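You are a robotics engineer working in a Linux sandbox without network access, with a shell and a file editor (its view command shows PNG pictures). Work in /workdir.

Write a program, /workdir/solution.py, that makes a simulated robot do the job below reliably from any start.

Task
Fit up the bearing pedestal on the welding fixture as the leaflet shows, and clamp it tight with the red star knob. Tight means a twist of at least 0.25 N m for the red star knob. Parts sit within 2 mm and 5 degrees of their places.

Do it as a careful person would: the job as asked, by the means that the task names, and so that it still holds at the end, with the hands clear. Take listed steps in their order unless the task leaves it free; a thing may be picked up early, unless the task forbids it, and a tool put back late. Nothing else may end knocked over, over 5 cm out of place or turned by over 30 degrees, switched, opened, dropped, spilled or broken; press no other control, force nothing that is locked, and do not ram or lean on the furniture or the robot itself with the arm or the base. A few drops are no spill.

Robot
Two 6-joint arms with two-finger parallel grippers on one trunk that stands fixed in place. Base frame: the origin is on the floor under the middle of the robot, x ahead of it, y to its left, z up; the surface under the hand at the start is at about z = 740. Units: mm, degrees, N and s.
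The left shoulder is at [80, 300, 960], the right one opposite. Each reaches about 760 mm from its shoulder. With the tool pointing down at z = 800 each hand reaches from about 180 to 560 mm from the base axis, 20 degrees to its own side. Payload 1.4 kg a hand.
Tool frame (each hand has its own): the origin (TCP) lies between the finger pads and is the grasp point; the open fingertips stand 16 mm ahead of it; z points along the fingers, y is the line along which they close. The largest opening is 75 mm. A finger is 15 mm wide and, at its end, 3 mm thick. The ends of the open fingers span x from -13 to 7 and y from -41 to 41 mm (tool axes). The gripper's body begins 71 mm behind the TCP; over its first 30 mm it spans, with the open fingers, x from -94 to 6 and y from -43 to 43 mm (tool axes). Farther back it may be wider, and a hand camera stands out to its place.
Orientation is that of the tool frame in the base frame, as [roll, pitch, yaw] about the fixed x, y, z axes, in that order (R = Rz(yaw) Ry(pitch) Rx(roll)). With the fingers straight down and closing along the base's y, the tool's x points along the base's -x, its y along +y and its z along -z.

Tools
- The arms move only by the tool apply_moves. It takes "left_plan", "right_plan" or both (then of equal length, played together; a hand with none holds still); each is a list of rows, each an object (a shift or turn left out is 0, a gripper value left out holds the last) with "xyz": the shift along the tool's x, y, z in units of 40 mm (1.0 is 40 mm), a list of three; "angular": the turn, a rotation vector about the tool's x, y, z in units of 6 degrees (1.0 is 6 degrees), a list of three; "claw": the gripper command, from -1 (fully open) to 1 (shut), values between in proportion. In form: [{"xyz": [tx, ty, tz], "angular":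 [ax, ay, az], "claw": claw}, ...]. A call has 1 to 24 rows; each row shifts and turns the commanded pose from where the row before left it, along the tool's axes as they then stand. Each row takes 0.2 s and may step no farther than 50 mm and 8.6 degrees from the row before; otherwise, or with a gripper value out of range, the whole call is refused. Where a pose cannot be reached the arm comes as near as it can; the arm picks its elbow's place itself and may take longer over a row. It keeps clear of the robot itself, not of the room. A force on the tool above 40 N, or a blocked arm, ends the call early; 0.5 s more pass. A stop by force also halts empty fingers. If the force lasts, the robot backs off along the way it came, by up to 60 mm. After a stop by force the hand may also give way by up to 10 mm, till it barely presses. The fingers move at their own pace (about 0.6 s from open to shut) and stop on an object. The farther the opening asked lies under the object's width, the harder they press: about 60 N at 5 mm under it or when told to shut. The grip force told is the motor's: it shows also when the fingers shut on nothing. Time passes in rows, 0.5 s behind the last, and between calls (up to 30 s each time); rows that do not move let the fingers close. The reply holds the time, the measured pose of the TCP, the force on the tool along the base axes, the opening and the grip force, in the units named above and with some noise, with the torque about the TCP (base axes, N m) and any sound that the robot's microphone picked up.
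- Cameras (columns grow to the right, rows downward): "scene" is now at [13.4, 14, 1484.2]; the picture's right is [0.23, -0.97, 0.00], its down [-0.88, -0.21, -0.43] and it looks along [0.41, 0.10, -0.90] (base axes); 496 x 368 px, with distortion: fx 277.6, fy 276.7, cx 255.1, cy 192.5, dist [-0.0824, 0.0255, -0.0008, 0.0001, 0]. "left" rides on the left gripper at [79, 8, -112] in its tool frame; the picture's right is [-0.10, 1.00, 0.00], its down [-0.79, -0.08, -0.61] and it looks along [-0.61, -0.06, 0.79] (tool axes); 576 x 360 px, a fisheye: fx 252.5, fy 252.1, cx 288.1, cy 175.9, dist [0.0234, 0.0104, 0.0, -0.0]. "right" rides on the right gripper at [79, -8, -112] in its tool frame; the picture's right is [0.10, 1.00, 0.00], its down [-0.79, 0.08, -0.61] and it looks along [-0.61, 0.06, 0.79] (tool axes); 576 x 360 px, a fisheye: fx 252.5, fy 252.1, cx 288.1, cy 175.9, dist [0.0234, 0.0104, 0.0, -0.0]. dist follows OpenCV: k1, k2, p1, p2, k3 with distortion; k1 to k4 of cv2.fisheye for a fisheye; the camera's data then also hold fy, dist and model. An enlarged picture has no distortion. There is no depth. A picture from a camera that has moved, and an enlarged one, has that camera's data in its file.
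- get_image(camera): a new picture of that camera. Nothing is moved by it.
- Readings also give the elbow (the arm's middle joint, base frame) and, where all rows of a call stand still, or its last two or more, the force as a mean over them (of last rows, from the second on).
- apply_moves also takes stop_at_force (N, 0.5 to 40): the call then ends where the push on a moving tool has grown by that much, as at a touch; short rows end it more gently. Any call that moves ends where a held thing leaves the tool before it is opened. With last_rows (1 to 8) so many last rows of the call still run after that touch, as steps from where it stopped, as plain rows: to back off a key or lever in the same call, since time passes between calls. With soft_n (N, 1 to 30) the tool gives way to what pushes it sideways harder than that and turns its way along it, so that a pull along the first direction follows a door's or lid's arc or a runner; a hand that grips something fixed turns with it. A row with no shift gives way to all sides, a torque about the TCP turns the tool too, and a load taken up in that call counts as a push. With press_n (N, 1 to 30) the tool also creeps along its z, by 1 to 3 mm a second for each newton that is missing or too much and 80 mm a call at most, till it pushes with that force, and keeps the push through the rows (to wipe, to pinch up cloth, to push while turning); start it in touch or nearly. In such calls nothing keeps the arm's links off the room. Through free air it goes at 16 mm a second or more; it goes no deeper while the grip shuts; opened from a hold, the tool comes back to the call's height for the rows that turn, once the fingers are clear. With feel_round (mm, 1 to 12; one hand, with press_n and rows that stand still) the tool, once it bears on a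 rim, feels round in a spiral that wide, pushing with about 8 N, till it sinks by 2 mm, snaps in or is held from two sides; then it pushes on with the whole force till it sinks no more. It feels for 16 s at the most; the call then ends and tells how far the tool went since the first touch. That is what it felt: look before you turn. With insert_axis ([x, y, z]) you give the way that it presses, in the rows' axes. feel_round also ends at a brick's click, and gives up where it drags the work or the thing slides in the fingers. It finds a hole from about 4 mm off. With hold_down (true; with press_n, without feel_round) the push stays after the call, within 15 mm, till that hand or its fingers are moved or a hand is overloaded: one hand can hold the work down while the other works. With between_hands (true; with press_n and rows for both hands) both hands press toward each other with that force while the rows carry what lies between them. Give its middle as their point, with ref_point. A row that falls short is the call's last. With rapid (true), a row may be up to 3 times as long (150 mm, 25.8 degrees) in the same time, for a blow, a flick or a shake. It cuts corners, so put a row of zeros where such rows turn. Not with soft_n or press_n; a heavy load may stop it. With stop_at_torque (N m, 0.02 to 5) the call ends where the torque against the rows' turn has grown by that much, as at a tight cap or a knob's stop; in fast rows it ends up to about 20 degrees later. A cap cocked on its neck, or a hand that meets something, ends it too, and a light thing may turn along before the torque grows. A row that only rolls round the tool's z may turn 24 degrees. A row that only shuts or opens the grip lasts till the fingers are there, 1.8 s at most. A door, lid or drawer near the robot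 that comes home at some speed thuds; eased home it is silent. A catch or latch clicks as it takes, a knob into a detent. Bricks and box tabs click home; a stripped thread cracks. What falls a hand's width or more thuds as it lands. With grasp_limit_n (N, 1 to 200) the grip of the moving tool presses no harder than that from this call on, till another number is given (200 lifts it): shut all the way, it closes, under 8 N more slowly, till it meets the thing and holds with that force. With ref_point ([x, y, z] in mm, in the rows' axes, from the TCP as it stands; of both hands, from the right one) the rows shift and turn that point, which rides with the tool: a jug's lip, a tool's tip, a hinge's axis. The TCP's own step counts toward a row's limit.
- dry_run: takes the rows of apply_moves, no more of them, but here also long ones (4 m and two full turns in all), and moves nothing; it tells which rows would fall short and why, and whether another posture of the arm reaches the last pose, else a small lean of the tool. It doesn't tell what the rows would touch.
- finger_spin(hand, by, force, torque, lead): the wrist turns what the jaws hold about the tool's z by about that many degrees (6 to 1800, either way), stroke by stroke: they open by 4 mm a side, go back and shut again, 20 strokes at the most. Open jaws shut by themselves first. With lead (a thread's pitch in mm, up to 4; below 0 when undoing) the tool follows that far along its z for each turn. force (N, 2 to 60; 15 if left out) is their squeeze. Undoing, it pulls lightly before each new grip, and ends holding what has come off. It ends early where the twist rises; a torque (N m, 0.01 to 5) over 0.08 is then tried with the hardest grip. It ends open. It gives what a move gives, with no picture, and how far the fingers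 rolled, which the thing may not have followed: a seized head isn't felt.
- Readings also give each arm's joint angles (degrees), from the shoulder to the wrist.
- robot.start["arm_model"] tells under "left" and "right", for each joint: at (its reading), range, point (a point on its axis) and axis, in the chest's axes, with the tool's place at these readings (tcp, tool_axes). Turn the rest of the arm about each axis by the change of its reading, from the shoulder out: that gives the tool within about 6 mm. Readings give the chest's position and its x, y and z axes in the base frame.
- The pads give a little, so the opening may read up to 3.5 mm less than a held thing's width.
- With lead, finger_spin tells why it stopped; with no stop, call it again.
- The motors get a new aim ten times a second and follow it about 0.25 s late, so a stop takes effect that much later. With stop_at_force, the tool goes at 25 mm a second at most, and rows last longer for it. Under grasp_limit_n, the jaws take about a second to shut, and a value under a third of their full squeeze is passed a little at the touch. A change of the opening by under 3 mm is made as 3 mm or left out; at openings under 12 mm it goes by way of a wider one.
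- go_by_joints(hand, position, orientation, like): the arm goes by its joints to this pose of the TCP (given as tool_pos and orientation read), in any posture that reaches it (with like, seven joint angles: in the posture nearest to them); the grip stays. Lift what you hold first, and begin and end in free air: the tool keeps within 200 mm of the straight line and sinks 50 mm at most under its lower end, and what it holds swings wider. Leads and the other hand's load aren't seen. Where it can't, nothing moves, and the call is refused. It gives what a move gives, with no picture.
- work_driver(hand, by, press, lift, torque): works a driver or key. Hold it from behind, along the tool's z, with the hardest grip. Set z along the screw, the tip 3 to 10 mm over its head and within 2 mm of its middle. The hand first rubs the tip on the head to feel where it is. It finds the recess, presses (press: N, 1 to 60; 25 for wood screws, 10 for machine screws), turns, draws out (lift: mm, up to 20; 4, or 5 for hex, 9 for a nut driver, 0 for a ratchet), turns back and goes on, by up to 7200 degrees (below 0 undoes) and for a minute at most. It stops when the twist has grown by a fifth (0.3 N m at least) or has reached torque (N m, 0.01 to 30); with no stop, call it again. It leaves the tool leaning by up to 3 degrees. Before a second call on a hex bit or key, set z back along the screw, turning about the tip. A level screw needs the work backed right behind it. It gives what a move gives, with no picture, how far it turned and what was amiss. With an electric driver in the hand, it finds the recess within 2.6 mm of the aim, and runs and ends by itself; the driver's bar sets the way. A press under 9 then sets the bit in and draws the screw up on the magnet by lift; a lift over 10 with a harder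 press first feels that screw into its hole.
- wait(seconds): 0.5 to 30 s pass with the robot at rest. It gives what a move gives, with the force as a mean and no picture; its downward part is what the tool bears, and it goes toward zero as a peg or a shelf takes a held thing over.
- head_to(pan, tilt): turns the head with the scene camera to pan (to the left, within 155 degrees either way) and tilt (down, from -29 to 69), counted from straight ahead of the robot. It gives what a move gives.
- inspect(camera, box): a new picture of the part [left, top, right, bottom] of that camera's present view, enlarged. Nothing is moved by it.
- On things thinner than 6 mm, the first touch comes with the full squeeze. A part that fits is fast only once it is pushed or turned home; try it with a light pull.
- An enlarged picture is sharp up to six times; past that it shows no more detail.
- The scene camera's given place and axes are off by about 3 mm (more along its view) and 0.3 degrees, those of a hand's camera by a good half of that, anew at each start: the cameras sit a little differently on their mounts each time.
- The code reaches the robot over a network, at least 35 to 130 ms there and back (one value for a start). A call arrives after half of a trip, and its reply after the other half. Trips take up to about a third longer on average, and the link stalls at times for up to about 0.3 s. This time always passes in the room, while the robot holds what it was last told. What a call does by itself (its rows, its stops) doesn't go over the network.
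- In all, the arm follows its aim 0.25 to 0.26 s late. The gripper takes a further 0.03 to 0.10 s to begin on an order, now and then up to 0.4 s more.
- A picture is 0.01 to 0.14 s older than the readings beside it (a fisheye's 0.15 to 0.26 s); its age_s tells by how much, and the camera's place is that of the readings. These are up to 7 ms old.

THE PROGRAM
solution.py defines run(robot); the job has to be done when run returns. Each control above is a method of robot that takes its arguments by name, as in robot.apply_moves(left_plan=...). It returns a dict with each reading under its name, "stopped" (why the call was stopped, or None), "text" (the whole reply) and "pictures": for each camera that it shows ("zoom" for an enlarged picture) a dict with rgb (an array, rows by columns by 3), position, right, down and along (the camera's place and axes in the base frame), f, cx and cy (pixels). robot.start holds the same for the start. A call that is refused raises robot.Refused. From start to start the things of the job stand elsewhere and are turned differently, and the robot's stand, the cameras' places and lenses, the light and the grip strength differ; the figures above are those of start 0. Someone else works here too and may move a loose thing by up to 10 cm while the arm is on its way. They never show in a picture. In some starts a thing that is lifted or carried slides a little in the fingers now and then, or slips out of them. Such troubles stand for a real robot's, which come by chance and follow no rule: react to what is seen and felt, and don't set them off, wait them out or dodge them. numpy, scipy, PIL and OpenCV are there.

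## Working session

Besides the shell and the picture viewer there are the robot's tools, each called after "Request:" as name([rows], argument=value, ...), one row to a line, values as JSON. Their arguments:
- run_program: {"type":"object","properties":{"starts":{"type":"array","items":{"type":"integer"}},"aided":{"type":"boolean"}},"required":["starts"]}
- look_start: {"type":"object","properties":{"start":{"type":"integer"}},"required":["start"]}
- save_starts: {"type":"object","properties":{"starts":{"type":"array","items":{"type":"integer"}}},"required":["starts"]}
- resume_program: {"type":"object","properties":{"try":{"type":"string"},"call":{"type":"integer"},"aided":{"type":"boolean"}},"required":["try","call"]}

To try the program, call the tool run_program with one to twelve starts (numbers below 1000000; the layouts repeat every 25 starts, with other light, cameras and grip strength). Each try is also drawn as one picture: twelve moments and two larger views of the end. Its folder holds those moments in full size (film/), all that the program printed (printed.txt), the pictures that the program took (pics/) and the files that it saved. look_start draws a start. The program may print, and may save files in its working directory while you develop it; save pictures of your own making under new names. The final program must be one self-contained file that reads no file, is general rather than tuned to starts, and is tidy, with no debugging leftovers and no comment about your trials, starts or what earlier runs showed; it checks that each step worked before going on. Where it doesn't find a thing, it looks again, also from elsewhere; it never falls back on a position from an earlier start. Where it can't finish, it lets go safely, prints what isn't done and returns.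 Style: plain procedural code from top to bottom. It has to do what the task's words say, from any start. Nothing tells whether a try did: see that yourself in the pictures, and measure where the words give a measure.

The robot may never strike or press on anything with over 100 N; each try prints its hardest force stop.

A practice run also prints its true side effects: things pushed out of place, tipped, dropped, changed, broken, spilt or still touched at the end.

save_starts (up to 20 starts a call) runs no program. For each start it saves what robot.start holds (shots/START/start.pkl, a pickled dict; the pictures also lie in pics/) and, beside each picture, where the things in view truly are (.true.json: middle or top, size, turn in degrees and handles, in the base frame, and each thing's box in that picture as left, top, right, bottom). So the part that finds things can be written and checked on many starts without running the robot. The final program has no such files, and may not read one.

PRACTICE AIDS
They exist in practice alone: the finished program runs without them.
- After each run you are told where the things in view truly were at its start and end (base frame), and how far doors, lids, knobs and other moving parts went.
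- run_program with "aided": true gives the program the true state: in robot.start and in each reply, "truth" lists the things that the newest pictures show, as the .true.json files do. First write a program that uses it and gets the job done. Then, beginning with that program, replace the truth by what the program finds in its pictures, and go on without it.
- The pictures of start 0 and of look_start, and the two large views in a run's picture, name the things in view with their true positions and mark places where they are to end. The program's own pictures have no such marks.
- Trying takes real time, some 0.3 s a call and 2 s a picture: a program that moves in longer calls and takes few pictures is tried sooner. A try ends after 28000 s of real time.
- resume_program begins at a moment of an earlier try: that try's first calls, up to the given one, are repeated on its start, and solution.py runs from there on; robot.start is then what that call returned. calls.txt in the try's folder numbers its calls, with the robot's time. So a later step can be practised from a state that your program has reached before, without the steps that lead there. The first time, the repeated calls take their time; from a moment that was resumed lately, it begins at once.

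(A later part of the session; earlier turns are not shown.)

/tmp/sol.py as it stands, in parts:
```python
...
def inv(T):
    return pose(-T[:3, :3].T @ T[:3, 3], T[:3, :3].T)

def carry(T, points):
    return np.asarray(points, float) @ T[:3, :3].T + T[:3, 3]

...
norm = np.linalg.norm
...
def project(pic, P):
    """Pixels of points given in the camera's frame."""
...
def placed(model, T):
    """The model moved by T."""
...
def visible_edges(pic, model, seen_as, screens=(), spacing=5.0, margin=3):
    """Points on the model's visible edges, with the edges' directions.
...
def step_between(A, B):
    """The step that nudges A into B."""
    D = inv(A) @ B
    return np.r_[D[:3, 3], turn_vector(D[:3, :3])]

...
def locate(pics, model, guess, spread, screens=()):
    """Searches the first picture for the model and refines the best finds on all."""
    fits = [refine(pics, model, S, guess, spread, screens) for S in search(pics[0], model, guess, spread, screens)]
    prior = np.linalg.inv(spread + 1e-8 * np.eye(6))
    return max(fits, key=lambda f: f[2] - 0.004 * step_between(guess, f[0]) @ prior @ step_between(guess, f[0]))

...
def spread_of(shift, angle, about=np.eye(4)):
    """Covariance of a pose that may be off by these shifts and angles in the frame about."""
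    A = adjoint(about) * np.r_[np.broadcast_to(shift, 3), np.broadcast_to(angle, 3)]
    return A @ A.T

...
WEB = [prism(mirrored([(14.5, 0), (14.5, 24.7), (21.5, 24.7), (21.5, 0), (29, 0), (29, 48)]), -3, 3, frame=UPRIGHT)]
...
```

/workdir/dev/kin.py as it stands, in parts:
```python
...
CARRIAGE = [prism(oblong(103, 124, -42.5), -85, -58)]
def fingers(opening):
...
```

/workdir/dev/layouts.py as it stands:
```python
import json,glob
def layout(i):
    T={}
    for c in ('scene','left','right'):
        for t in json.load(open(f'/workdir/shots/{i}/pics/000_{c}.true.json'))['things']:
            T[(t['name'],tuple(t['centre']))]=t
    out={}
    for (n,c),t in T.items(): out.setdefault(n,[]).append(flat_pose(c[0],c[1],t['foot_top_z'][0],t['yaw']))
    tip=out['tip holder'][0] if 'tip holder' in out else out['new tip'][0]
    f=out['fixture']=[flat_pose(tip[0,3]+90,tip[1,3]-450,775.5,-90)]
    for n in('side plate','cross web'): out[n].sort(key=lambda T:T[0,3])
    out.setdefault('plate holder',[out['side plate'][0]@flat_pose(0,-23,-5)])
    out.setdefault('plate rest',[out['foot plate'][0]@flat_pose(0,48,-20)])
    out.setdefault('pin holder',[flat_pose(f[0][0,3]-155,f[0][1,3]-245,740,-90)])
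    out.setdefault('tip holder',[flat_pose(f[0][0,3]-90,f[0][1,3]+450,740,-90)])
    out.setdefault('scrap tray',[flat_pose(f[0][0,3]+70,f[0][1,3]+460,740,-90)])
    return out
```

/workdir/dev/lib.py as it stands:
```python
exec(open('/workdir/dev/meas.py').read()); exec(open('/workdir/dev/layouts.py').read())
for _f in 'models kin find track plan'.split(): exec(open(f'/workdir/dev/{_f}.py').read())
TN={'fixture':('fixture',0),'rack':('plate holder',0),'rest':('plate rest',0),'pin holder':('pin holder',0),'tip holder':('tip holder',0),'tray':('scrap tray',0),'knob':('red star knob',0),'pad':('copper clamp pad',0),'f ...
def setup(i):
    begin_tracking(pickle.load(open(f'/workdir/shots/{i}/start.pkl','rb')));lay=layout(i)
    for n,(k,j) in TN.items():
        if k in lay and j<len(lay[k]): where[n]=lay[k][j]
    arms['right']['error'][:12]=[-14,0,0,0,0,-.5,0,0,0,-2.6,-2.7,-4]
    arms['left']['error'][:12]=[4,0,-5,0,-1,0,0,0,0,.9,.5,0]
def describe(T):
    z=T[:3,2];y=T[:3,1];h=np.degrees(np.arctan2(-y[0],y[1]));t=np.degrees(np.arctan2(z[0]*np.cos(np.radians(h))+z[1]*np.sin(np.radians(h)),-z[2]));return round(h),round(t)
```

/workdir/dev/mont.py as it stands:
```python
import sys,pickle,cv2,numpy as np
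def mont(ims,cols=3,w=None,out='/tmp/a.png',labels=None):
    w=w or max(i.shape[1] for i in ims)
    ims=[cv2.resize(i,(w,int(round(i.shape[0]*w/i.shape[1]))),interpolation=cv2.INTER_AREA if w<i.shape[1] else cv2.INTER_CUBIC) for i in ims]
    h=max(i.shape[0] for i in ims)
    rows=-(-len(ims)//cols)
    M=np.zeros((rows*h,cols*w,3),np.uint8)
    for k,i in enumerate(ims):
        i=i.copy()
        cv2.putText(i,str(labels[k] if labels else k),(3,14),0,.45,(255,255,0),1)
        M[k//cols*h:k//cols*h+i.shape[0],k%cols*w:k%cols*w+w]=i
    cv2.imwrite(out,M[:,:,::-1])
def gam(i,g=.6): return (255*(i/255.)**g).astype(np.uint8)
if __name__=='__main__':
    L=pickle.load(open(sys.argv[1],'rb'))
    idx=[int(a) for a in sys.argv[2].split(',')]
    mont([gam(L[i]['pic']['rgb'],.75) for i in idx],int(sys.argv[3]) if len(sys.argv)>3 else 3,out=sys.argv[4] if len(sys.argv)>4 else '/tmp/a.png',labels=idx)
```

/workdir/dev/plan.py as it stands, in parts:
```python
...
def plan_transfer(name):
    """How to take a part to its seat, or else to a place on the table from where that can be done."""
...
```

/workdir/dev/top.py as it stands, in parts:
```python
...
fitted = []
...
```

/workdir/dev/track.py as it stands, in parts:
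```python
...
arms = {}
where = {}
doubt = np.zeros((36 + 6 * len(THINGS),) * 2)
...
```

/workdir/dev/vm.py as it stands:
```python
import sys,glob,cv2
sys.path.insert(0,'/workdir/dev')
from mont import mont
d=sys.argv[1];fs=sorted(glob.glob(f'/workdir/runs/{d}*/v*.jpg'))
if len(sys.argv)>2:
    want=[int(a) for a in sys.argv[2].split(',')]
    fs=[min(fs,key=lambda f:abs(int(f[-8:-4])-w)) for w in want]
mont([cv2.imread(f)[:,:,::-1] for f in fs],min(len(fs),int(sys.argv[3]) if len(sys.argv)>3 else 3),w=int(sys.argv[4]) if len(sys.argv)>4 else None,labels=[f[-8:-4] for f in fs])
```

```bash
cd /workdir; python3 dev/vm.py 024_start7 300,305,311,320,334,364 3 440
```

```text
(no output)
```

View /tmp/a.png

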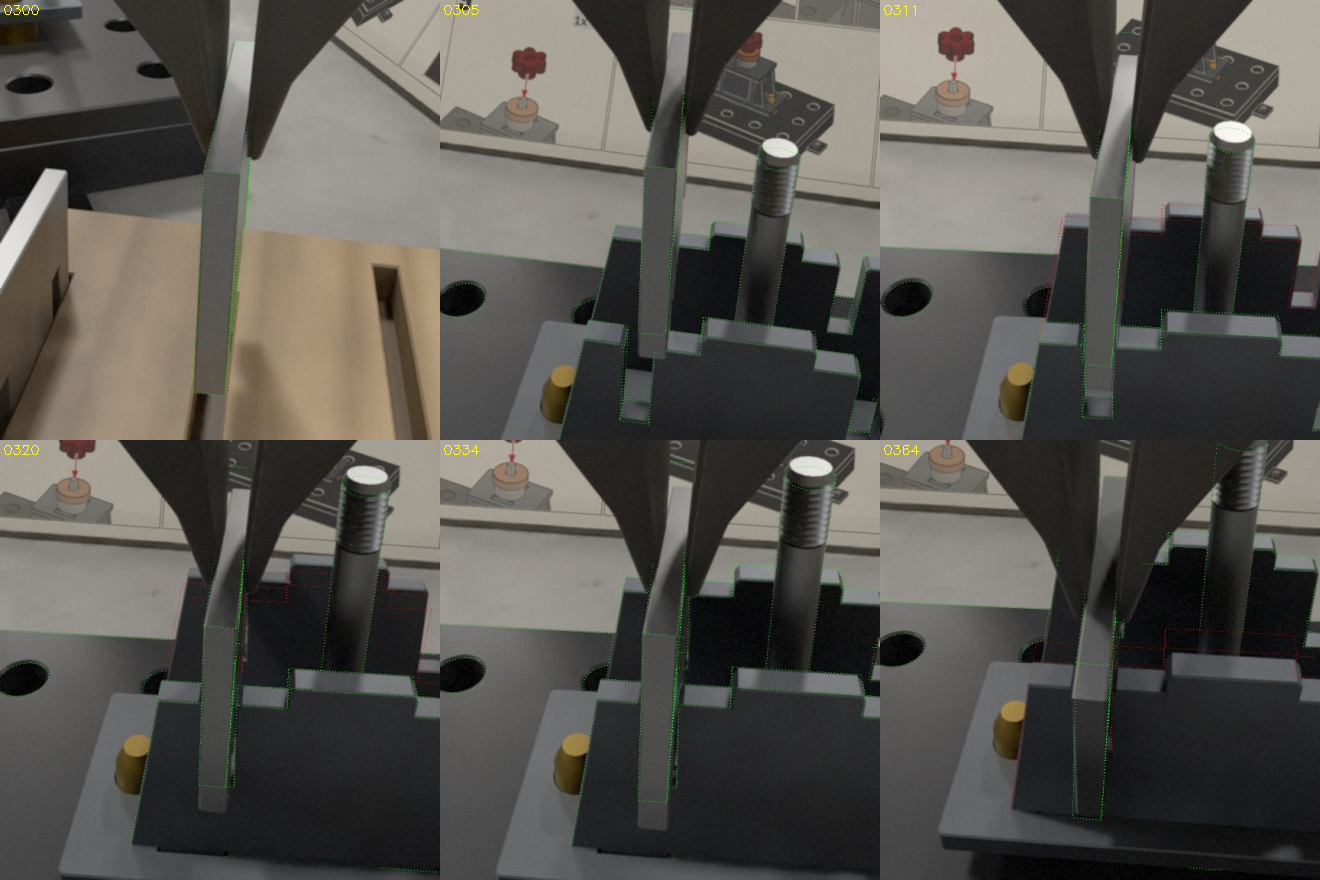

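```bash
cd /workdir; python3 - <<'P'
import re,glob,numpy as np
for f in sorted(glob.glob('runs/024_start*/printed.txt')):
    held=None
    for l in open(f):
        m=re.match(r'\[(\d+)\] PLAN (.*?) (left|right) (\(.*?\)) (\(.*?\))',l)
        if m: plan=m.groups(); held=None; n=0
        m=re.match(r'\[(\d+)\] gripped (.*?) [\d.]+ \[',l)
        if m: held=m.group(2)
        m=re.match(r'\[(\d+)\]\s+see (\w+) (.*?) ([\d.]+) \[(.*)\]',l)
        if m and m.group(3)==held:
            v=np.array(m.group(5).split(),float); n+=1
            if (np.abs(v[:3]).max()>2.2 or np.abs(v[3:]).max()>2.5) and not (held=='knob' and n>4): print(f[9:-12],m.group(1),held,'look',n,plan[3:],m.group(4),v)
P
grep -h "first web" runs/024_start[138]/printed.txt | grep -v PLAN | head -5; grep -l "first web does not" runs/024*/printed.txt; grep -l "boss does not" runs/024*/printed.txt
```

```text
start1 111 second pin look 4 ('(0, 30)', '(80, 30)') 0.76 [-2.88 -0.86 -0.05  0.12 -0.63  0.  ]
start1 258 first web look 1 ('(5, 20)', '(90, 20)') 0.9 [ 0.34  2.   -7.41  8.32  0.54  0.64]
start1 346 second web look 1 ('(5, 20)', '(90, 20)') 0.89 [ 0.    2.23  1.88  6.03 -1.36 -1.27]
start1 416 top plate look 5 ('(-66, 20)', '(-90, 20)') 0.71 [ 1.23 -2.08 -3.33 -1.29  0.38 -0.21]
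start3 333 second web look 5 ('(-30, 20)', '(90, 20)') 0.9 [ 0.06 -0.17 -2.69  0.95  0.03 -0.49]
start3 416 boss look 5 ('(-10, 25)', '(-40, 25)') 0.84 [-0.19  0.2  -3.02 -0.2  -0.07 -0.03]
start5 132 foot plate look 2 ('(75, 15)', '(90, 15)') 0.87 [-1.61  0.57 -9.43 -0.7   9.18  0.62]
start5 192 first side plate look 4 ('(6, 20)', '(0, 20)') 0.85 [ 1.05 -3.77  1.   -0.36 -0.26 -0.13]
start7 162 foot plate look 3 ('(-94, 35)', '(-90, 35)') 0.79 [-0.23  0.39 -4.36 -0.02  4.46  0.38]
start7 186 foot plate look 4 ('(-94, 35)', '(-90, 35)') 0.71 [ 1.21  0.05 -4.32 -0.05  4.44  0.48]
start7 195 foot plate look 5 ('(-94, 35)', '(-90, 35)') 0.74 [-2.29 -0.82 -4.22  0.1   0.49 -0.12]
start7 230 first side plate look 2 ('(-29, 30)', '(0, 30)') 0.8 [ 0.22 -0.82 -6.89 -0.68 -0.25  0.41]
start7 272 second side plate look 2 ('(-29, 25)', '(0, 25)') 0.78 [-0.05  0.1  -3.41 -0.3  -0.01  0.02]
start7 305 first web look 2 ('(61, 30)', '(0, 30)') 0.74 [-7.61 -1.38  1.46 -0.33  9.76  2.1 ]
start7 364 first web look 7 ('(61, 30)', '(0, 30)') 0.69 [-2.3   0.6  -0.22  0.22  1.6   0.18]
start8 190 first side plate look 1 ('(1, 35)', '(0, 35)') 0.82 [ 0.21  1.82  0.41  2.69 -0.08 -0.  ]
start8 234 second side plate look 2 ('(1, 30)', '(0, 30)') 0.82 [-0.06 -0.77 -4.95 -0.78  0.08  0.28]
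start8 252 second side plate look 4 ('(1, 30)', '(0, 30)') 0.73 [-0.49 -4.68 -0.32 -1.7   0.07  0.21]
start8 273 first web look 2 ('(91, 40)', '(0, 40)') 0.74 [-0.21 -0.13 -2.21 -0.11  0.92  0.28]
start8 295 first web look 5 ('(91, 40)', '(0, 40)') 0.74 [-3.13 -0.73 -1.08  0.61  1.01  0.12]
start8 533 knob look 1 ('(64, 25)', '(0, 25)') 0.81 [  2.04   2.73 -10.21   8.93  -3.57  -0.6 ]
[241] CHECKPOINT first web t 435 real 461
[247]   see right first web 0.64 [ 0.5  -0.03  5.99 -5.94 -1.18 -1.3 ]
[250]   see right first web 0.62 [ 0.31 -0.57  2.23 -1.31  0.43  0.56]
[255] gripped first web 57.1 [-0.36  0.83  0.65  0.16  0.01  0.28]
[258]   see right first web 0.9 [ 0.34  2.   -7.41  8.32  0.54  0.64]
runs/024_start8/printed.txt
runs/024_start3/printed.txt
```

```bash
cd /workdir; python3 dev/vm.py 024_start4 637,640,654,657,720,723 3 440
```

```text
(no output)
```

View /tmp/a.png

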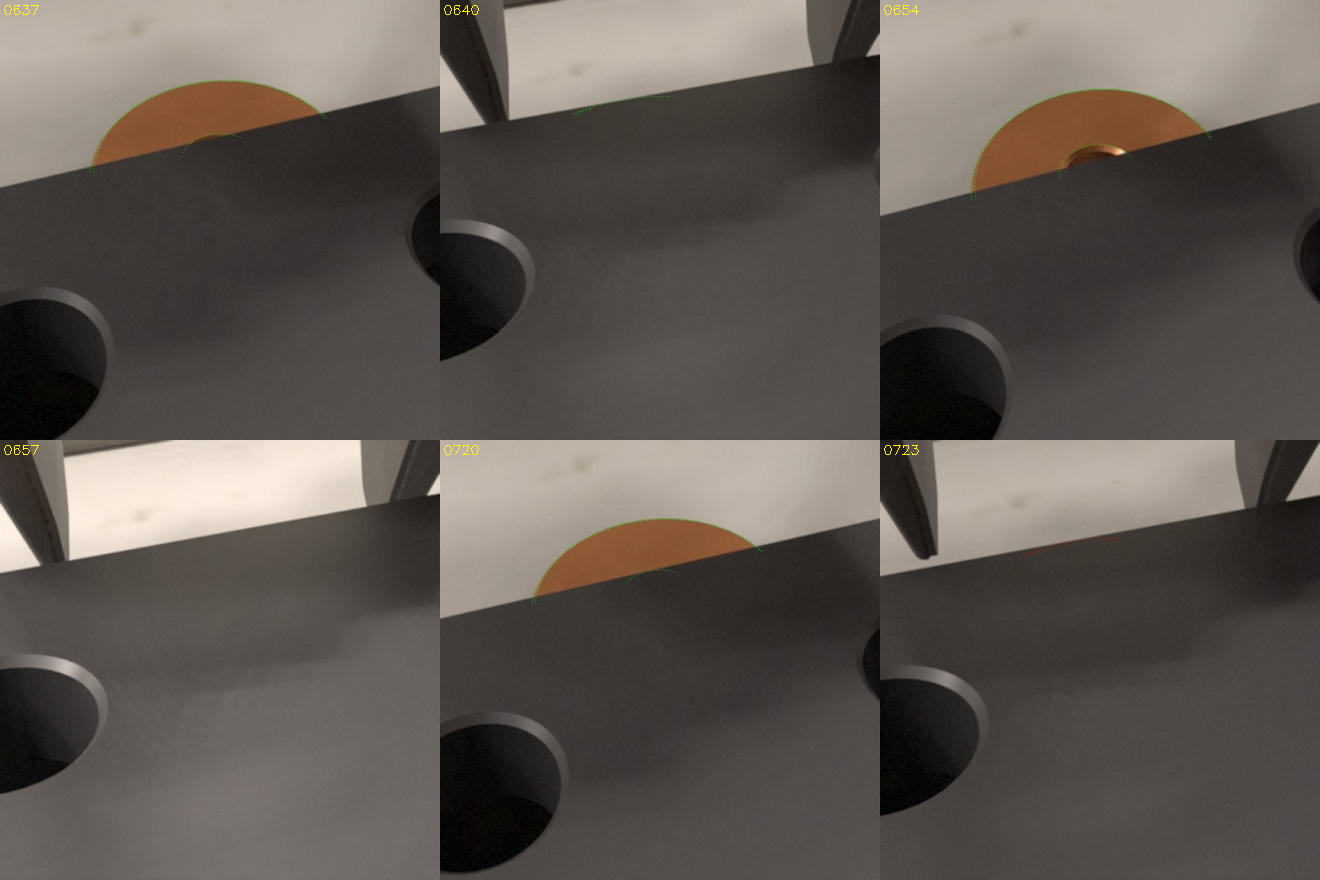

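```bash
cd /workdir; cat > dev/ins.py <<'P'
import re,glob,sys
for f in sorted(glob.glob(f'/workdir/runs/{sys.argv[1]}*/printed.txt')):
    print(f.split('/')[-2]); out=''
    for l in open(f):
        m=re.match(r'\[(\d+)\] PLAN (.*?) (left|right) (\(.*?\)) (\(.*?\))',l)
        if m:
            if out: print(out[:330])
            n=m.group(2); out=f" {m.group(1)} {''.join(w[0] for w in n.split()) if ' ' in n else n} {m.group(3)[0]}{m.group(5).replace(' ','')}:"
        if 'gripped' in l and 'knob' not in l: out+=' G'
        if ' over ' in l and not out.endswith('|'): out+=' |'
        m=re.match(r'\[\d+\]\s+down (\S+) (stuck \d+|done).*\[([^\]]*)\]\s*$',l)
        if m:
            fz=float(m.group(3).split()[2]); s=m.group(2)
            if s!='stuck 0' or fz>7: out+=f" {float(m.group(1)):.0f}{'*' if s[-1] in '123456789' else '.' if s=='done' else ''}/{fz:.0f}"
        if 'Trying' in l: out+=' !!'+l[14:50].strip()
    print(out[:330])
P
python3 dev/ins.py 024 | grep -v "^ [67].. pad"; ls runs/024_start7/pics | head -12; cat runs/024_start7/pics/$(ls runs/024_start7/pics | grep json | sed -n 30p); du -sh runs; df -h /workdir | tail -1
```

```text
024_start1
 34 fp l(-50,35): G | 2/9 1./11
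 72 sp r(80,30): G | 16/9 6/14 6*/16 4*/11 -0./9
 111 fp l(-90,30): G | 19./-1 | 20*/-2 14*/-1 0./0
 163 fsp r(0,25): -3./1 G | 4*/11 1./1
 208 ssp r(0,20): -0./2 G | 0./1
 241 fw r(90,20): G | 45*/9 47*/7 26./-1 | 22*/10 23*/3 23*/4 22/10 22*/11 22*/8 23*/5 | 22*/11 23*/8 22*/4 21/11 21*/10 22*/8 22*/5 | 21*/14 22*/8 22*/12 22*/12 22*/10 21*/14 | 0./-0
 328 sw r(90,20): G | 27./0 | 1./1
 371 tp l(-90,20): G | 43*/-3 44*/-3 10./-1 | 9*/-1 -0./2
 416 boss l(-40,20): G | 8./0 | 2./-2
 454 pad l(-40,20): G | 1./4
 489 knob l(-10,20): | 7/14 7*/12 !!the left hand met something.
024_start3
 34 fp l(60,10): G | 15/17 14*/16 15*/13 -0./7
 73 sp r(-60,10): G | -0./3
 114 fp l(-90,50): G | 20./-0 | 0./3
 166 fsp r(0,20): -1./2 G | 0./3
 202 ssp r(0,20): -0./2 G | 0./3
 236 fw r(90,20): G | 26./-1 | -1./3
 287 sw r(90,20): G | 28./0 | 28*/1 25*/1 25*/-3 0./0
 333 tp l(-90,25): G | 10./0 | 0./-0
 374 boss l(-40,25): G | 8./1 | 2./-0 !!the boss does not sit right.
 418 boss r(40,20): G | 8./1 | 1./5
 462 pad r(40,20): G | 1./7
 497 knob r(70,20): | 10/9 9*/14
024_start4
 33 fp r(80,15): G | 16*/8 16*/9 16*/8 15*/7 3*/8 2./10
 78 sp r(-40,5): G | 15*/12 15*/13 15*/12 15*/11 15*/12 14*/13 | 15*/13 15*/12 15*/13 15*/12 15*/15 14/15 14*/18 | 1./6
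 140 fp l(-90,30): G | 20./-1 | 20*/-1 1./-1
 201 fsp r(0,15): -1./3 G | 0./0
 237 ssp r(0,15): -1./2 G | 4*/6 0./0
 275 fw r(90,15): G | 27./-0 | -0./1
 314 sw r(90,15): G | 26./-1 | -0./4
 360 tp l(-90,30): G | 10./0 | 5*/9 1./1
 407 boss l(-40,30): G | 8./1 | 0./3
 452 pad l(-80,30): !!the pad is not where it was.
 474 pad l(-80,30): !!the pad is not where it was.
 497 pad l(-80,30): !!the pad is not where it was.
 519 pad l(-80,30): !!the pad is not where it was.
 541 pad l(-80,30): !!the pad is not where it was.
 564 pad l(-80,30): !!the pad is not where it was.
 586 pad l(-80,30): !!the pad is not where it was.
024_start5
 33 fp r(60,10): G | 16/8 15*/17 15*/14 -0./3
 76 sp r(-60,10): G | -1./6
 108 fp r(90,15): G | 21./-1 | -1./1
 155 fsp r(0,20): 0./2 G | 5/9 1/12 -1./9
 192 ssp r(0,15): -0./3 G | 4*/11 5*/8 5*/7 5*/8 5*/7 5*/6 | 1./-1
 242 fw r(90,15): G | 25./1 | -0./2
 279 sw r(90,10): G | 25./1 | 0./1
 323 tp r(90,15): G | 9./-0 | 4*/11 5*/5 4*/6 4*/7 5*/7 4*/9 | 4*/14 4*/12 4*/10 4*/10 4*/13 4*/9 | 6*/3 1./1
 390 boss r(10,25): G | 7./2 | 0./10
 430 pad r(10,20): G | 0./9
 464 knob r(40,15): | 7/17 6*/23 !!the right hand met something.
024_start7
 35 fp l(-80,30): G | 1./8
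 66 sp r(-80,0): G | 17*/11 17*/9 17*/7 17*/8 17*/10 16*/11 | 16*/11 16*/10 10/8 1./8
 133 fp l(-90,35): G | 68*/-1 24*/-0 19./-4 | 1./-1
 195 fsp r(0,30): 19*/1 15*/2 13*/2 -2./1 G | 0./7
 247 ssp r(0,25): -0./3 G | 0./7
 282 fw r(0,30): -2./2 G | 28./5 | 26*/11 26*/6 26*/6 25*/11 25/7 25*/13 26*/9 | 26*/10 26*/9 26*/8 25*/9 24/14 24*/12 25*/11 | 25/18 25*/20 22/16 19/20 18*/22 18*/22 17/23 15*/25 16*/24 15*/23 | 19*/17 18/15 17*/20 17*/18 16/17 14*/21 14*/18 13/18 12*/21 !!the first web would not go in.
024_start8
 34 fp l(-80,30): G | 16*/3 0./5
 75 sp r(80,30): G | -0./4
 110 fp l(90,-20): G | 21./-0 | 16*/-2 2./-2
 171 fsp r(0,35): -0./3 G | 1./4
 209 ssp r(0,30): -2./3 G | 4*/8 1./4
 252 fw r(0,40): -0./2 G | 26./1 | 0./6 !!the first web does not sit right.
 297 fw l(-90,25): G | 27./-2 | 0./3
 341 sw r(90,40): G | 49*/1 51*/-2 52*/-3 52*/-3 52*/-3 28./-2 | 0./2
 392 tp l(-90,30): G | 8./-1 | 4*/10 -0./-1
 442 boss l(-30,25): G | 8./1 | 1./3
 484 pad l(-30,25): G | 1./5
 516 knob l(0,25): | 8/10 6/15 6*/17
000_left.json
000_left.png
000_right.json
000_right.png
000_scene.json
000_scene.png
006_scene.json
006_scene.png
007_zoom.json
007_zoom.png
008_zoom.json
008_zoom.png
{"position": [505.0, 170.7, 886.4], "right": [0.9931, 0.1171, -0.0085], "down": [0.0514, -0.3688, 0.9281], "along": [0.1056, -0.9221, -0.3724], "f": 1444.0, "cx": 314.1, "cy": 747.7, "age_s": 0.171}1.3G	runs
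/dev/vda        252G  2.7G   79G   4% /
```

```bash
cd /workdir; p(){ awk -v a=$2 -v b=$3 -F'[][]' '$2>=a && $2<=b' runs/$1/printed.txt | cut -c1-120; echo; }; p 024_start4 95 140; p 024_start5 345 390; p 024_start1 285 328
```

```text
[98]   see right fixture 0.9 [ 0.02  0.12  0.1   0.05 -0.03 -0.02]
[98]   see right second pin 0.75 [-0.03 -0.    0.05  0.03 -0.05  0.  ]
[98]   over second pin 16.6 [  1.7    1.79 -16.1    0.56  -0.42  -0.07]
[104]   see right fixture 0.86 [ 0.09  0.13  0.17  0.01 -0.02 -0.02]
[104]   see right second pin 0.79 [ 0.    0.01  0.02  0.02 -0.05 -0.  ]
[104]   over second pin 16.6 [ 0.41 -0.33  0.42 -0.08  0.15  0.15]
[109]     down 16.3 stuck 0 miss [ 3.09  0.85 -0.17] lead [0. 0. 0.] F [3.54 1.46 6.08]
[110]     down 14.8 stuck 1 miss [ 3.49  1.16 -0.1 ] lead [ 1.54  0.43 -1.67] F [-2.66 -1.69 11.95]
[111]     down 14.7 stuck 2 miss [ 3.31  0.71 -0.36] lead [ 3.29  1.01 -1.67] F [ 0.98  0.23 12.8 ]
[112]     down 14.7 stuck 3 miss [ 3.43 -0.1  -0.37] lead [ 4.    1.36 -1.67] F [-1.31 -1.19 12.13]
[113]     down 14.9 stuck 4 miss [ 3.08 -0.17 -0.24] lead [ 4.    1.31 -1.67] F [-6.24 -3.55 10.89]
[114]     down 14.7 stuck 5 miss [ 3.14 -0.05 -0.08] lead [ 4.    1.22 -1.67] F [-3.   -1.63 11.86]
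[115]     down 14.5 stuck 6 miss [ 3.62 -0.74 -0.05] lead [ 4.    1.2  -1.67] F [ 2.56  0.54 13.03]
[118]   see right fixture 0.82 [-0.02  0.03  0.03 -0.04 -0.02 -0.01]
[118]   see right second pin 0.76 [ 0.09  0.03  0.14  0.1  -0.33  0.  ]
[118]   over second pin 16.6 [ 2.38  0.32 -0.8   0.29  0.51 -0.05]
[121]     down 16.5 stuck 0 miss [ 2.51  0.44 -0.22] lead [0. 0. 0.] F [2.39 0.72 6.81]
[122]     down 15.3 stuck 1 miss [ 3.12 -0.28 -0.25] lead [ 1.26  0.22 -1.65] F [ 1.15 -0.19 13.06]
[123]     down 14.9 stuck 2 miss [ 2.58  0.42 -0.13] lead [ 2.82  0.08 -1.65] F [-4.6  -2.46 12.07]
[124]     down 15.0 stuck 3 miss [ 2.66 -0.2  -0.16] lead [ 4.    0.29 -1.65] F [-2.77 -1.78 13.09]
[125]     down 15.0 stuck 4 miss [ 2.43  0.12 -0.04] lead [ 4.    0.19 -1.65] F [-3.43 -2.12 12.32]
[126]     down 14.6 stuck 5 miss [ 2.68 -0.09 -0.02] lead [ 4.    0.25 -1.65] F [ 0.86 -0.48 14.83]
[127]     down 14.1 stuck 0 miss [ 3.35 -0.89 -0.07] lead [ 4.    0.2  -1.65] F [-0.91 -0.6  15.17]
[128]     down 14.3 stuck 1 miss [ 3.1  -0.79 -0.06] lead [ 4.   -0.24 -1.65] F [ 2.17  0.35 17.89]
[131]   see right fixture 0.84 [-0.02  0.09  0.02 -0.   -0.01 -0.02]
[131]   see right second pin 0.76 [ 0.04 -0.08  0.05 -0.04 -0.13  0.  ]
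[131]   over second pin 16.6 [ 2.31 -0.03 -0.7  -0.21 -0.02  0.06]
[133]     down 17.0 stuck 0 miss [ 0.19  0.22 -0.09] lead [0. 0. 0.] F [-0.09 -0.58  2.35]
[134]     down 11.1 stuck 0 miss [-0.61  0.44 -0.09] lead [ 0.09  0.11 -1.63] F [ 0.01 -0.79  1.6 ]
[135]     down 0.8 done [4.03 0.69 6.31]
[140]   see right second pin 0.83 [-0.8   0.41 -0.06  0.66 -0.07  0.  ]
[140] SEATED? second pin [-0.11  0.37  0.94] 0.7 0.0
[140] CHECKPOINT foot plate t 296 real 311
[140] PLAN foot plate left (-72, 30) (-90, 30) 3.5 -7 72 True [420.71 218.12 760.  ]

[347]   see right fixture 0.92 [ 0.1  -0.24  0.32 -0.01  0.03  0.02]
[347]   see right first side plate 0.63 [-0.    0.03 -0.05 -0.03  0.01  0.01]
[347]   see right second side plate 0.72 [-0.05 -0.08  0.03  0.03 -0.04 -0.03]
[347]   see right top plate 0.72 [-0.12  0.02  0.07  0.01 -0.41  0.03]
[347]   over top plate 42.8 [ 0.15 -0.02 -3.2   0.19 -0.03 -0.18]
[348]     down 42.0 stuck 0 miss [-1.57 -0.29 -0.18] lead [0. 0. 0.] F [ 2.7   0.06 -0.39]
[349]     down 32.9 stuck 0 miss [-1.56 -0.33 -0.18] lead [-0.79 -0.15 -1.49] F [-0.45 -0.17  0.55]
[350]     down 22.6 stuck 0 miss [-0.43 -0.27 -0.18] lead [-1.56 -0.31 -2.45] F [-0.71 -0.24  0.45]
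[351]     down 11.5 stuck 0 miss [-1.85 -0.12 -0.13] lead [-1.78 -0.45 -2.8 ] F [-4.12  0.42 -1.15]
[352]     down 8.9 done [-1.47  0.34 -0.28]
[354]   see right fixture 0.86 [ 0.08 -0.24  0.19 -0.03  0.03  0.03]
[354]   see right first side plate 0.74 [-0.01 -0.14 -0.02  0.01 -0.01 -0.03]
[354]   see right second side plate 0.72 [-0.01 -0.03 -0.04  0.   -0.01 -0.01]
[354]   see right top plate 0.7 [ 0.03  0.04 -0.15  0.01  0.49 -0.03]
[354]   over top plate 5.5 [-0.34  0.32 -3.82 -0.33 -0.01 -0.08]
[355]     down 5.7 stuck 0 miss [-1.2  -0.29 -0.06] lead [0. 0. 0.] F [ 2.42 -0.82  1.01]
[356]     down 4.3 stuck 1 miss [ 0.73 -0.41 -0.11] lead [-0.6  -0.14 -1.7 ] F [ 1.43 -1.43 11.38]
[357]     down 4.6 stuck 2 miss [-0.33 -0.68  0.44] lead [-0.24 -0.35 -1.7 ] F [-4.49 -1.54  5.35]
[358]     down 4.4 stuck 3 miss [ 0.24 -0.73  0.15] lead [-0.4  -0.69 -1.7 ] F [-5.   -0.83  6.  ]
[359]     down 4.4 stuck 4 miss [-0.88 -0.24  0.25] lead [-0.28 -1.05 -1.7 ] F [-3.06 -0.56  7.41]
[360]     down 4.6 stuck 5 miss [-3.62 -1.19 -0.12] lead [-0.72 -1.17 -1.7 ] F [-4.42 -0.32  6.96]
[361]     down 4.1 stuck 6 miss [-2.82 -1.49 -0.02] lead [-2.54 -1.77 -1.7 ] F [2.14 0.01 9.24]
[364]   see right fixture 0.88 [ 0.2  -0.19  0.31 -0.05  0.01  0.02]
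[364]   see right first side plate 0.59 [-0.01 -0.14  0.01  0.05 -0.01 -0.03]
[364]   see right second side plate 0.74 [ 0.01 -0.05  0.01 -0.01 -0.04 -0.05]
[364]   see right top plate 0.73 [-0.19  0.02  0.02  0.07 -0.35  0.  ]
[364]   over top plate 5.5 [-5.66 -2.18 -3.08  0.26  0.89 -0.12]
[369]     down 5.4 stuck 0 miss [-1.47 -0.13  0.23] lead [0. 0. 0.] F [-2.36 -0.6   2.24]
[370]     down 4.3 stuck 1 miss [-0.39 -0.03  0.21] lead [-0.73 -0.06 -1.82] F [ 3.12  0.03 13.95]
[371]     down 4.3 stuck 2 miss [ 0.58 -0.59 -0.47] lead [-0.93 -0.08 -1.82] F [ 3.68  0.24 11.97]
[372]     down 4.2 stuck 3 miss [-1.29 -0.6  -0.4 ] lead [-0.64 -0.37 -1.82] F [-4.7  -0.21  9.81]
[373]     down 4.1 stuck 4 miss [-0.97  0.71 -0.  ] lead [-1.28 -0.67 -1.82] F [-4.43 -0.16 10.08]
[374]     down 4.4 stuck 5 miss [-2.57 -2.01 -0.56] lead [-1.77 -0.32 -1.82] F [ 4.01 -1.57 12.66]
[375]     down 3.8 stuck 6 miss [-2.28 -1.42  0.13] lead [-3.05 -1.33 -1.82] F [-3.78 -0.56  9.35]
[378]   see right fixture 0.89 [-0.05 -0.27  0.19 -0.06 -0.    0.1 ]
[378]   see right first side plate 0.65 [-0.   -0.21  0.    0.07 -0.01 -0.08]
[378]   see right second side plate 0.77 [ 0.02 -0.07  0.04  0.   -0.03 -0.05]
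[378]   see right top plate 0.69 [-0.04 -0.03  0.01  0.05 -0.07 -0.05]
[378]   over top plate 5.5 [-5.76 -0.28 -2.55  0.13  1.05  0.17]
[383]     down 6.2 stuck 1 miss [-1.19 -0.8  -0.11] lead [0. 0. 0.] F [ 3.71 -0.09  3.04]
[384]     down 1.9 stuck 0 miss [-0.14  0.19 -0.22] lead [-0.6 -0.4  0. ] F [ 1.55  0.06 -3.99]
[385]     down 0.6 done [ 3.81 -0.37  1.  ]
[390]   see right top plate 0.81 [-0.59 -1.2  -1.43 -0.56  0.91  0.02]
[390] SEATED? top plate [-0.17 -0.48 -0.4 ] 0.9 0.5
[390] CHECKPOINT boss t 674 real 833
[390] PLAN boss right (20, 25) (10, 25) 1.0 7.5 50 True [ 611.96 -120.47  740.  ]

[285]     down 22.5 stuck 2 miss [-4.13 -0.43 -0.1 ] lead [-4.   -2.64 -1.93] F [-2.45 -1.69  7.57]
[286]     down 23.1 stuck 3 miss [-4.18 -0.55 -0.02] lead [-4.   -2.85 -1.93] F [-1.88 -1.28  5.47]
[289]   see right fixture 0.8 [ 0.03 -0.23  0.18  0.02  0.09  0.  ]
[289]   see right first side plate 0.68 [ 0.13 -0.07  0.02 -0.11  0.03 -0.04]
[289]   see right second side plate 0.1 [0. 0. 0. 0. 0. 0.]
[289]   see right first web 0.81 [-0.02  0.01  0.02 -0.03 -0.03  0.02]
[289]   over first web 23.8 [-7.37 -1.35 -5.27 -1.31  2.12 -0.07]
[294]     down 23.6 stuck 0 miss [ 1.05 -0.82 -0.03] lead [0. 0. 0.] F [-5.12 -4.31  1.7 ]
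[295]     down 22.0 stuck 1 miss [ 1.22 -0.25  0.01] lead [ 0.52 -0.41 -1.52] F [ 4.45  3.5  11.23]
[296]     down 22.6 stuck 2 miss [-0.42  0.38  0.87] lead [ 1.14 -0.53 -1.52] F [-1.99 -1.57  8.26]
[297]     down 22.1 stuck 3 miss [-1.95 -0.46  0.33] lead [ 0.92 -0.35 -1.52] F [-6.81 -4.88  4.35]
[298]     down 20.9 stuck 0 miss [-1.71  0.51  0.15] lead [-0.05 -0.57 -1.52] F [ 2.66  2.24 11.29]
[299]     down 20.8 stuck 1 miss [-1.9   0.32  0.15] lead [-0.9  -0.32 -1.52] F [-7.3  -5.77  9.89]
[300]     down 21.6 stuck 2 miss [-1.7   0.02 -0.11] lead [-1.86 -0.16 -1.52] F [-7.1  -5.35  7.65]
[301]     down 22.0 stuck 3 miss [-1.42 -0.6  -0.23] lead [-2.71 -0.15 -1.52] F [-7.4  -5.09  5.48]
[304]   see right fixture 0.71 [ 0.27 -0.29  0.03  0.04  0.01  0.01]
[304]   see right first side plate 0.55 [ 0.07 -0.03 -0.07  0.05  0.04 -0.  ]
[304]   see right second side plate 0.67 [ 0.1  -0.02  0.06  0.05 -0.01 -0.02]
[304]   see right first web 0.87 [ 0.21  0.16 -0.06 -0.05 -0.82 -0.75]
[304]   over first web 23.8 [-3.35 -1.06 -1.98 -0.79  1.88  0.52]
[309]     down 22.2 stuck 0 miss [ 1.72  2.21 -0.28] lead [0. 0. 0.] F [0.19 0.19 5.74]
[310]     down 20.9 stuck 1 miss [ 1.56  2.05 -0.27] lead [ 0.86  1.11 -1.38] F [-5.63 -4.77 14.05]
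[312]     down 22.2 stuck 2 miss [0.61 1.53 0.13] lead [ 1.64  2.13 -1.38] F [-6.78 -4.94  8.34]
[313]     down 22.4 stuck 3 miss [1.55 0.7  0.02] lead [ 1.94  2.9  -1.38] F [ 5.13  3.37 12.17]
[314]     down 21.6 stuck 4 miss [2.7  0.41 0.08] lead [ 2.72  3.25 -1.38] F [ 3.93  2.16 11.9 ]
[315]     down 21.6 stuck 5 miss [1.59 0.37 0.34] lead [ 4.    3.45 -1.38] F [-6.14 -5.18  9.81]
[316]     down 20.9 stuck 6 miss [ 2.79 -0.34 -0.06] lead [ 4.    3.63 -1.38] F [ 3.13  2.67 14.48]
[319]   see right fixture 0.85 [-0.16 -0.25  0.03  0.01  0.01  0.14]
[319]   see right first side plate 0.59 [ 0.03 -0.26 -0.13  0.08  0.01  0.01]
[319]   see right second side plate 0.59 [ 0.01 -0.09  0.06  0.01  0.01  0.02]
[319]   see right first web 0.85 [ 0.03  0.   -0.01 -0.14 -0.07 -0.09]
[319]   over first web 23.8 [ 0.47  0.58  0.02 -1.05  1.34  0.18]
[321]     down 16.3 stuck 0 miss [1.38 0.15 0.07] lead [0. 0. 0.] F [ 8.3   6.78 -0.29]
[322]     down 2.7 stuck 0 miss [ 1.    0.07 -0.25] lead [0.69 0.07 2.28] F [ 5.68  4.14 -0.39]
[323]     down 0.3 done [-0.03  0.11 -0.14]
[328]   see right first web 0.95 [0.06 0.91 0.54 0.13 0.95 0.8 ]
[328] SEATED? first web [-1.11  0.85 -0.3 ] 0.8 1.3
[328] CHECKPOINT second web t 624 real 774
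[328] PLAN second web right (5, 20) (90, 20) 1.8 26 70 True [ 463.21 -288.68  745.  ]
```

```bash
cd /workdir; cat > /tmp/c.py <<'P'
exec(open('/workdir/dev/lib.py').read());import re
for i in (1,3,4,5,7,8):
    setup(i); out=''
    for l in list(open(f'/workdir/runs/024_start{i}/printed.txt'))[:14]:
        m=re.match(r'\[\d+\] spot (.*?) ([\d.]+) \[(.*)\]',l)
        if m:
            n=m.group(1); v=np.array(m.group(3).split(),float)
            c=[where[k][:2,3] for k in where if k==n or ('pin'==n[-3:]==k[-3:])]
            d=min((v[:2]-x for x in c),key=norm) if c else np.r_[99,99]
            out+=f"{n[:7]} {m.group(2)} {d.round().astype(int)} "
    print(i,out)
P
python3 /tmp/c.py; python3 - <<'P'
import re,glob,numpy as np
for f in sorted(glob.glob('/workdir/runs/024_start*/printed.txt')):
    first=False; out=''
    for l in open(f):
        if 'PLAN' in l: first=True
        m=re.match(r'\[(\d+)\]\s+see (\w+) (.*?) ([\d.]+) \[(.*)\]',l)
        if m and first:
            first=False; v=np.array(m.group(5).split(),float); out+=f" {m.group(3)[:9]} {m.group(4)} {np.linalg.norm(v[:3]):.0f}/{np.linalg.norm(v[3:]):.0f};"
    print(out[:260])
P
```

```text
1 fixture 1.09 [-2  4] rack 1.07 [-1  4] rest 1.01 [-4  4] pin hol 1.1 [-1  3] tip hol 1.1 [-4  4] tray 0.86 [-7  5] knob 0.89 [-1  3] pad 1.04 [-3  5] first p 1.03 [0 2] second  0.98 [-2  5] boss 1.0 [-3  3] 
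3 fixture 1.12 [-4  0] rack 1.12 [-6  1] rest 1.05 [-3  2] pin hol 1.14 [-4  0] tip hol 1.1 [-3  2] tray 0.87 [-4  2] knob 0.87 [-3  0] pad 1.13 [-4  1] first p 1.02 [-4 -1] second  0.93 [-4  0] boss 1.01 [-2  1] 
4 fixture 1.09 [ 1 -2] rack 1.05 [ 1 -2] rest 1.01 [ 0 -1] pin hol 1.12 [ 1 -2] tip hol 1.08 [ 0 -2] tray 0.93 [ 0 -1] knob 0.86 [ 1 -1] pad 1.08 [ 1 -2] first p 1.06 [ 1 -2] second  0.95 [ 2 -2] boss 1.02 [ 1 -2] 
5 fixture 1.11 [ 8 -3] rack 1.11 [ 8 -4] rest 1.02 [ 7 -2] pin hol 1.01 [ 7 -4] tip hol 1.12 [ 6 -1] tray 0.92 [ 5 -1] knob 0.88 [ 7 -1] pad 1.06 [ 9 -3] first p 0.98 [ 7 -4] second  0.9 [ 7 -2] boss 1.03 [10 -2] 
7 fixture 1.1 [2 2] rack 1.09 [1 2] rest 0.98 [3 2] pin hol 1.09 [1 3] tip hol 1.11 [3 3] tray 0.98 [3 4] knob 0.87 [2 3] pad 1.08 [2 3] first p 0.95 [1 3] second  0.91 [1 3] boss 1.0 [2 2] 
8 fixture 1.07 [3 2] rack 1.03 [-1  3] rest 0.94 [4 1] pin hol 1.04 [1 4] tip hol 1.1 [6 0] tray 0.92 [4 0] knob 0.91 [5 1] pad 1.01 [4 0] first p 1.02 [1 3] second  0.88 [1 5] boss 0.85 [5 2] 
 first pin 0.76 3/1; second pi 0.84 2/0; foot plat 0.79 1/0; first sid 0.86 3/0; second si 0.86 1/0; first web 0.64 6/6; second we 0.85 2/4; top plate 0.77 1/0; boss 0.94 3/0; pad 0.83 4/0; knob 0.84 2/1;
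 first pin 0.81 1/0; second pi 0.79 1/0; foot plat 0.8 2/0; first sid 0.88 1/0; second si 0.88 1/0; first web 0.88 2/1; second we 0.91 2/1; top plate 0.78 1/0; boss 0.9 2/0; boss 0.86 1/0; pad 0.89 1/0; knob 0.87 3/1;
 first pin 0.77 1/0; second pi 0.82 1/0; foot plat 0.68 4/1; first sid 0.87 1/0; second si 0.88 1/0; first web 0.92 2/1; second we 0.87 1/1; top plate 0.81 3/0; boss 0.83 2/0; pad 0.87 1/0; pad 0.86 1/0; pad 0.88 1/0; pad 0.84 1/0; pad 0.83 1/0; pad 0.85 1/0; 
 first pin 0.8 5/0; second pi 0.81 1/0; foot plat 0.9 1/1; first sid 0.87 1/0; second si 0.87 1/0; first web 0.95 2/1; second we 0.7 2/1; top plate 0.72 1/0; boss 0.86 2/0; pad 0.79 1/0; knob 0.81 2/1;
 first pin 0.71 2/1; second pi 0.78 4/1; foot plat 0.77 2/1; first sid 0.79 4/0; second si 0.85 1/0; first web 0.64 2/2;
 first pin 0.83 3/1; second pi 0.76 2/0; foot plat 0.87 4/0; first sid 0.82 5/2; second si 0.78 3/1; first web 0.63 2/2; first web 0.9 3/1; second we 0.88 2/2; top plate 0.76 2/0; boss 0.88 3/0; pad 0.88 5/0; knob 0.86 6/0;
```

```bash
cd /workdir; cat > dev/vm.py <<'P'
import sys,glob,cv2
sys.path.insert(0,'/workdir/dev')
from mont import mont
# usage: vm.py RUN:calls [RUN:calls ...] cols width
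ims=[];labels=[]
for spec in sys.argv[1:-2]:
    d,calls=spec.split(':'); d=d.replace('_','_start') if 'start' not in d else d
    fs=sorted(glob.glob(f'/workdir/runs/{d}/v*.jpg'))
    for w in calls.split(','):
        f=min(fs,key=lambda f:abs(int(f.split('/v')[-1][:-4])-int(w))); ims.append(cv2.imread(f)[:,:,::-1]); labels.append(d.split('start')[1]+':'+f[-8:-4])
mont(ims,min(len(ims),int(sys.argv[-2])),w=int(sys.argv[-1]),labels=labels)
P
python3 dev/vm.py 024_1:247,250,258 024_7:288,291 024_8:533 3 400
```

```text
(no output)
```

View /tmp/a.png

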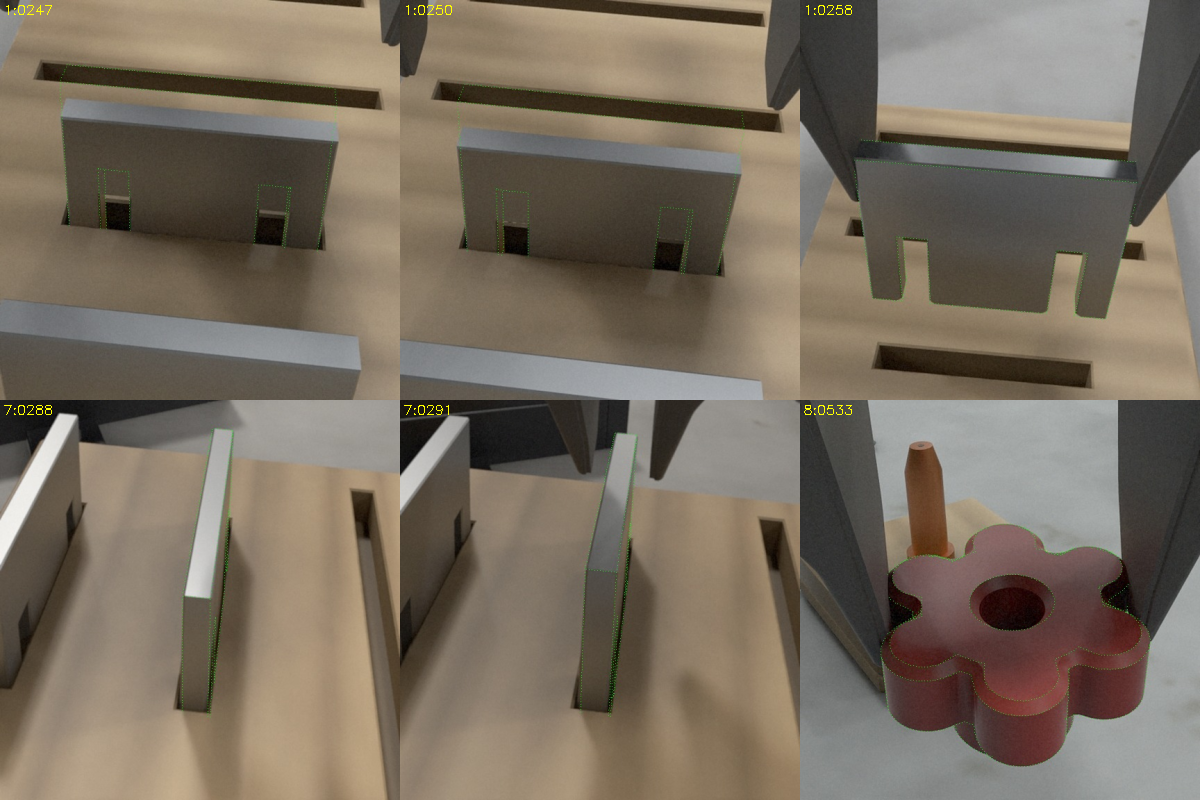

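```bash
cd /workdir; cat > dev/off.py <<'P'
# offline: the library plus loaders for a run's pictures
import re,glob,json,pickle,time
_s=''.join(open(f'/workdir/dev/{f}.py').read()+'\n\n' for f in 'head geo edge models kin track find plan move seek job knob top'.split())
def say(*a): pass
exec(_s)
import sys; sys.path.insert(0,'/workdir/dev')
from mont import mont,gam
np.set_printoptions(precision=2,suppress=True,linewidth=200)
def load_pic(f):
    p=json.load(open(f[:-4]+'.json')); p['rgb']=cv2.imread(f)[:,:,::-1].copy(); return p
def restore(path):
    a,w,d,n,f=pickle.load(open(path,'rb'))[:5]; arms.update(a); where.clear(); where.update(w); doubt[:]=d; fitted[:]=f
def overlay(pic,model,S,scr=(),im=None,col=(0,255,0)):
    im=gam(pic['rgb'],.7) if im is None else im
    for u in project(pic,carry(S,visible_edges(pic,model,S,scr,3.0)[0])): im[int(round(u[1])),int(round(u[0]))]=col
    return im
def describe(T):
    z=T[:3,2];y=T[:3,1];h=np.degrees(np.arctan2(-y[0],y[1]));t=np.degrees(np.arctan2(z[0]*np.cos(np.radians(h))+z[1]*np.sin(np.radians(h)),-z[2]));return round(h),round(t)
P
ls runs/024_start7/pics | grep zoom.png | tr '\n' ' ' | cut -c300-700; grep -n "inspect" runs/024_start7/calls.txt | sed -n 28,45p | tr '\n' ' '
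```

```text
182_zoom.png 187_zoom.png 194_zoom.png 220_zoom.png 230_zoom.png 239_zoom.png 242_zoom.png 262_zoom.png 268_zoom.png 274_zoom.png 286_zoom.png 292_zoom.png 295_zoom.png 307_zoom.png 312_zoom.png 315_zoom.png 323_zoom.png 329_zoom.png 332_zoom.png 342_zoom.png 347_zoom.png 353_zoom.png 363_zoom.png 378_zoom.png 393_zoom.png 410_zoom.png 
195:195 356.2 s inspect 203:203 375.4 s inspect 206:206 378.1 s inspect 225:225 416.2 s inspect 230:230 427.0 s inspect 236:236 433.8 s inspect 247:247 449.5 s inspect 253:253 458.9 s inspect 256:256 462.1 s inspect 267:267 478.0 s inspect 272:272 488.6 s inspect 275:275 491.3 s inspect 282:282 500.7 s inspect 288:288 512.0 s inspect 291:291 515.0 s inspect 300:300 527.4 s inspect 305:305 537.4 s inspect 311:311 544.6 s inspect 
```

```bash
cd /workdir; cat > /tmp/w.py <<'P'
exec(open('/workdir/dev/off.py').read())
R='/workdir/runs/024_start7/'
restore(R+'cp_282.pkl'); p=plan_transfer('first web'); arm=arms['right']
held=inv(p['tool']); scr=placed(fingers(5.3)+CARRIAGE,inv(arm['mount']))
def pics(n): return [load_pic(R+f'pics/{n}_zoom.png'),load_pic(R+f'pics/{n-1}_right.png')]
S,_,sh=locate(pics(342),WEB,inv(arm['mount'])@held,spread_of(1.5,(1.5,3,1.5),inv(held)),scr); print(sh,step_between(inv(arm['mount'])@held,S))
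ims=[overlay(pics(342)[0],WEB,S,scr)]
base=spread_of(0.3,(0.3,0.7,0.3),inv(held))
for n in (347,353):
  for nm,U in dict(none=0,slide=spread_of((.7,.7,5),1.),pivot=spread_of(1.,(1,7,1),inv(held)),both=spread_of((.7,.7,5),1.)+spread_of(1.,(1,7,1),inv(held))).items():
    P=pics(n); t=time.time(); S2,_,sh=locate(P,WEB,S,base+U,scr); print(n,nm,round(sh,3),step_between(S,S2),round(time.time()-t,2))
    if n==347 and nm!='none': ims.append(overlay(P[0],WEB,S2,scr))
mont([i[::-1,::-1][:, 120:460] for i in ims],4)
P
python3 /tmp/w.py
```

```text
0.6854545454545454 [ 4.21 -0.11  0.49 -0.05 -4.61  0.48]
347 none 0.559 [-0.49  0.25  0.03  0.17  0.44 -0.05] 0.16
347 slide 0.645 [-0.68  0.13 -4.07  0.4   0.3   0.41] 0.4
347 pivot 0.721 [-6.39  0.08 -0.37 -0.09  7.11 -0.36] 0.37
347 both 0.733 [-6.59  0.06 -0.57 -0.11  7.04 -0.37] 0.4
353 none 0.583 [-0.31  0.2   0.02 -0.02  0.31 -0.17] 0.16
353 slide 0.606 [-0.82  0.23 -3.49  0.21  1.4  -0.  ] 0.39
353 pivot 0.685 [-7.1   0.11 -0.4  -0.14  7.92 -0.5 ] 0.37
353 both 0.677 [-7.29  0.1  -0.52 -0.13  7.91 -0.5 ] 0.41
```

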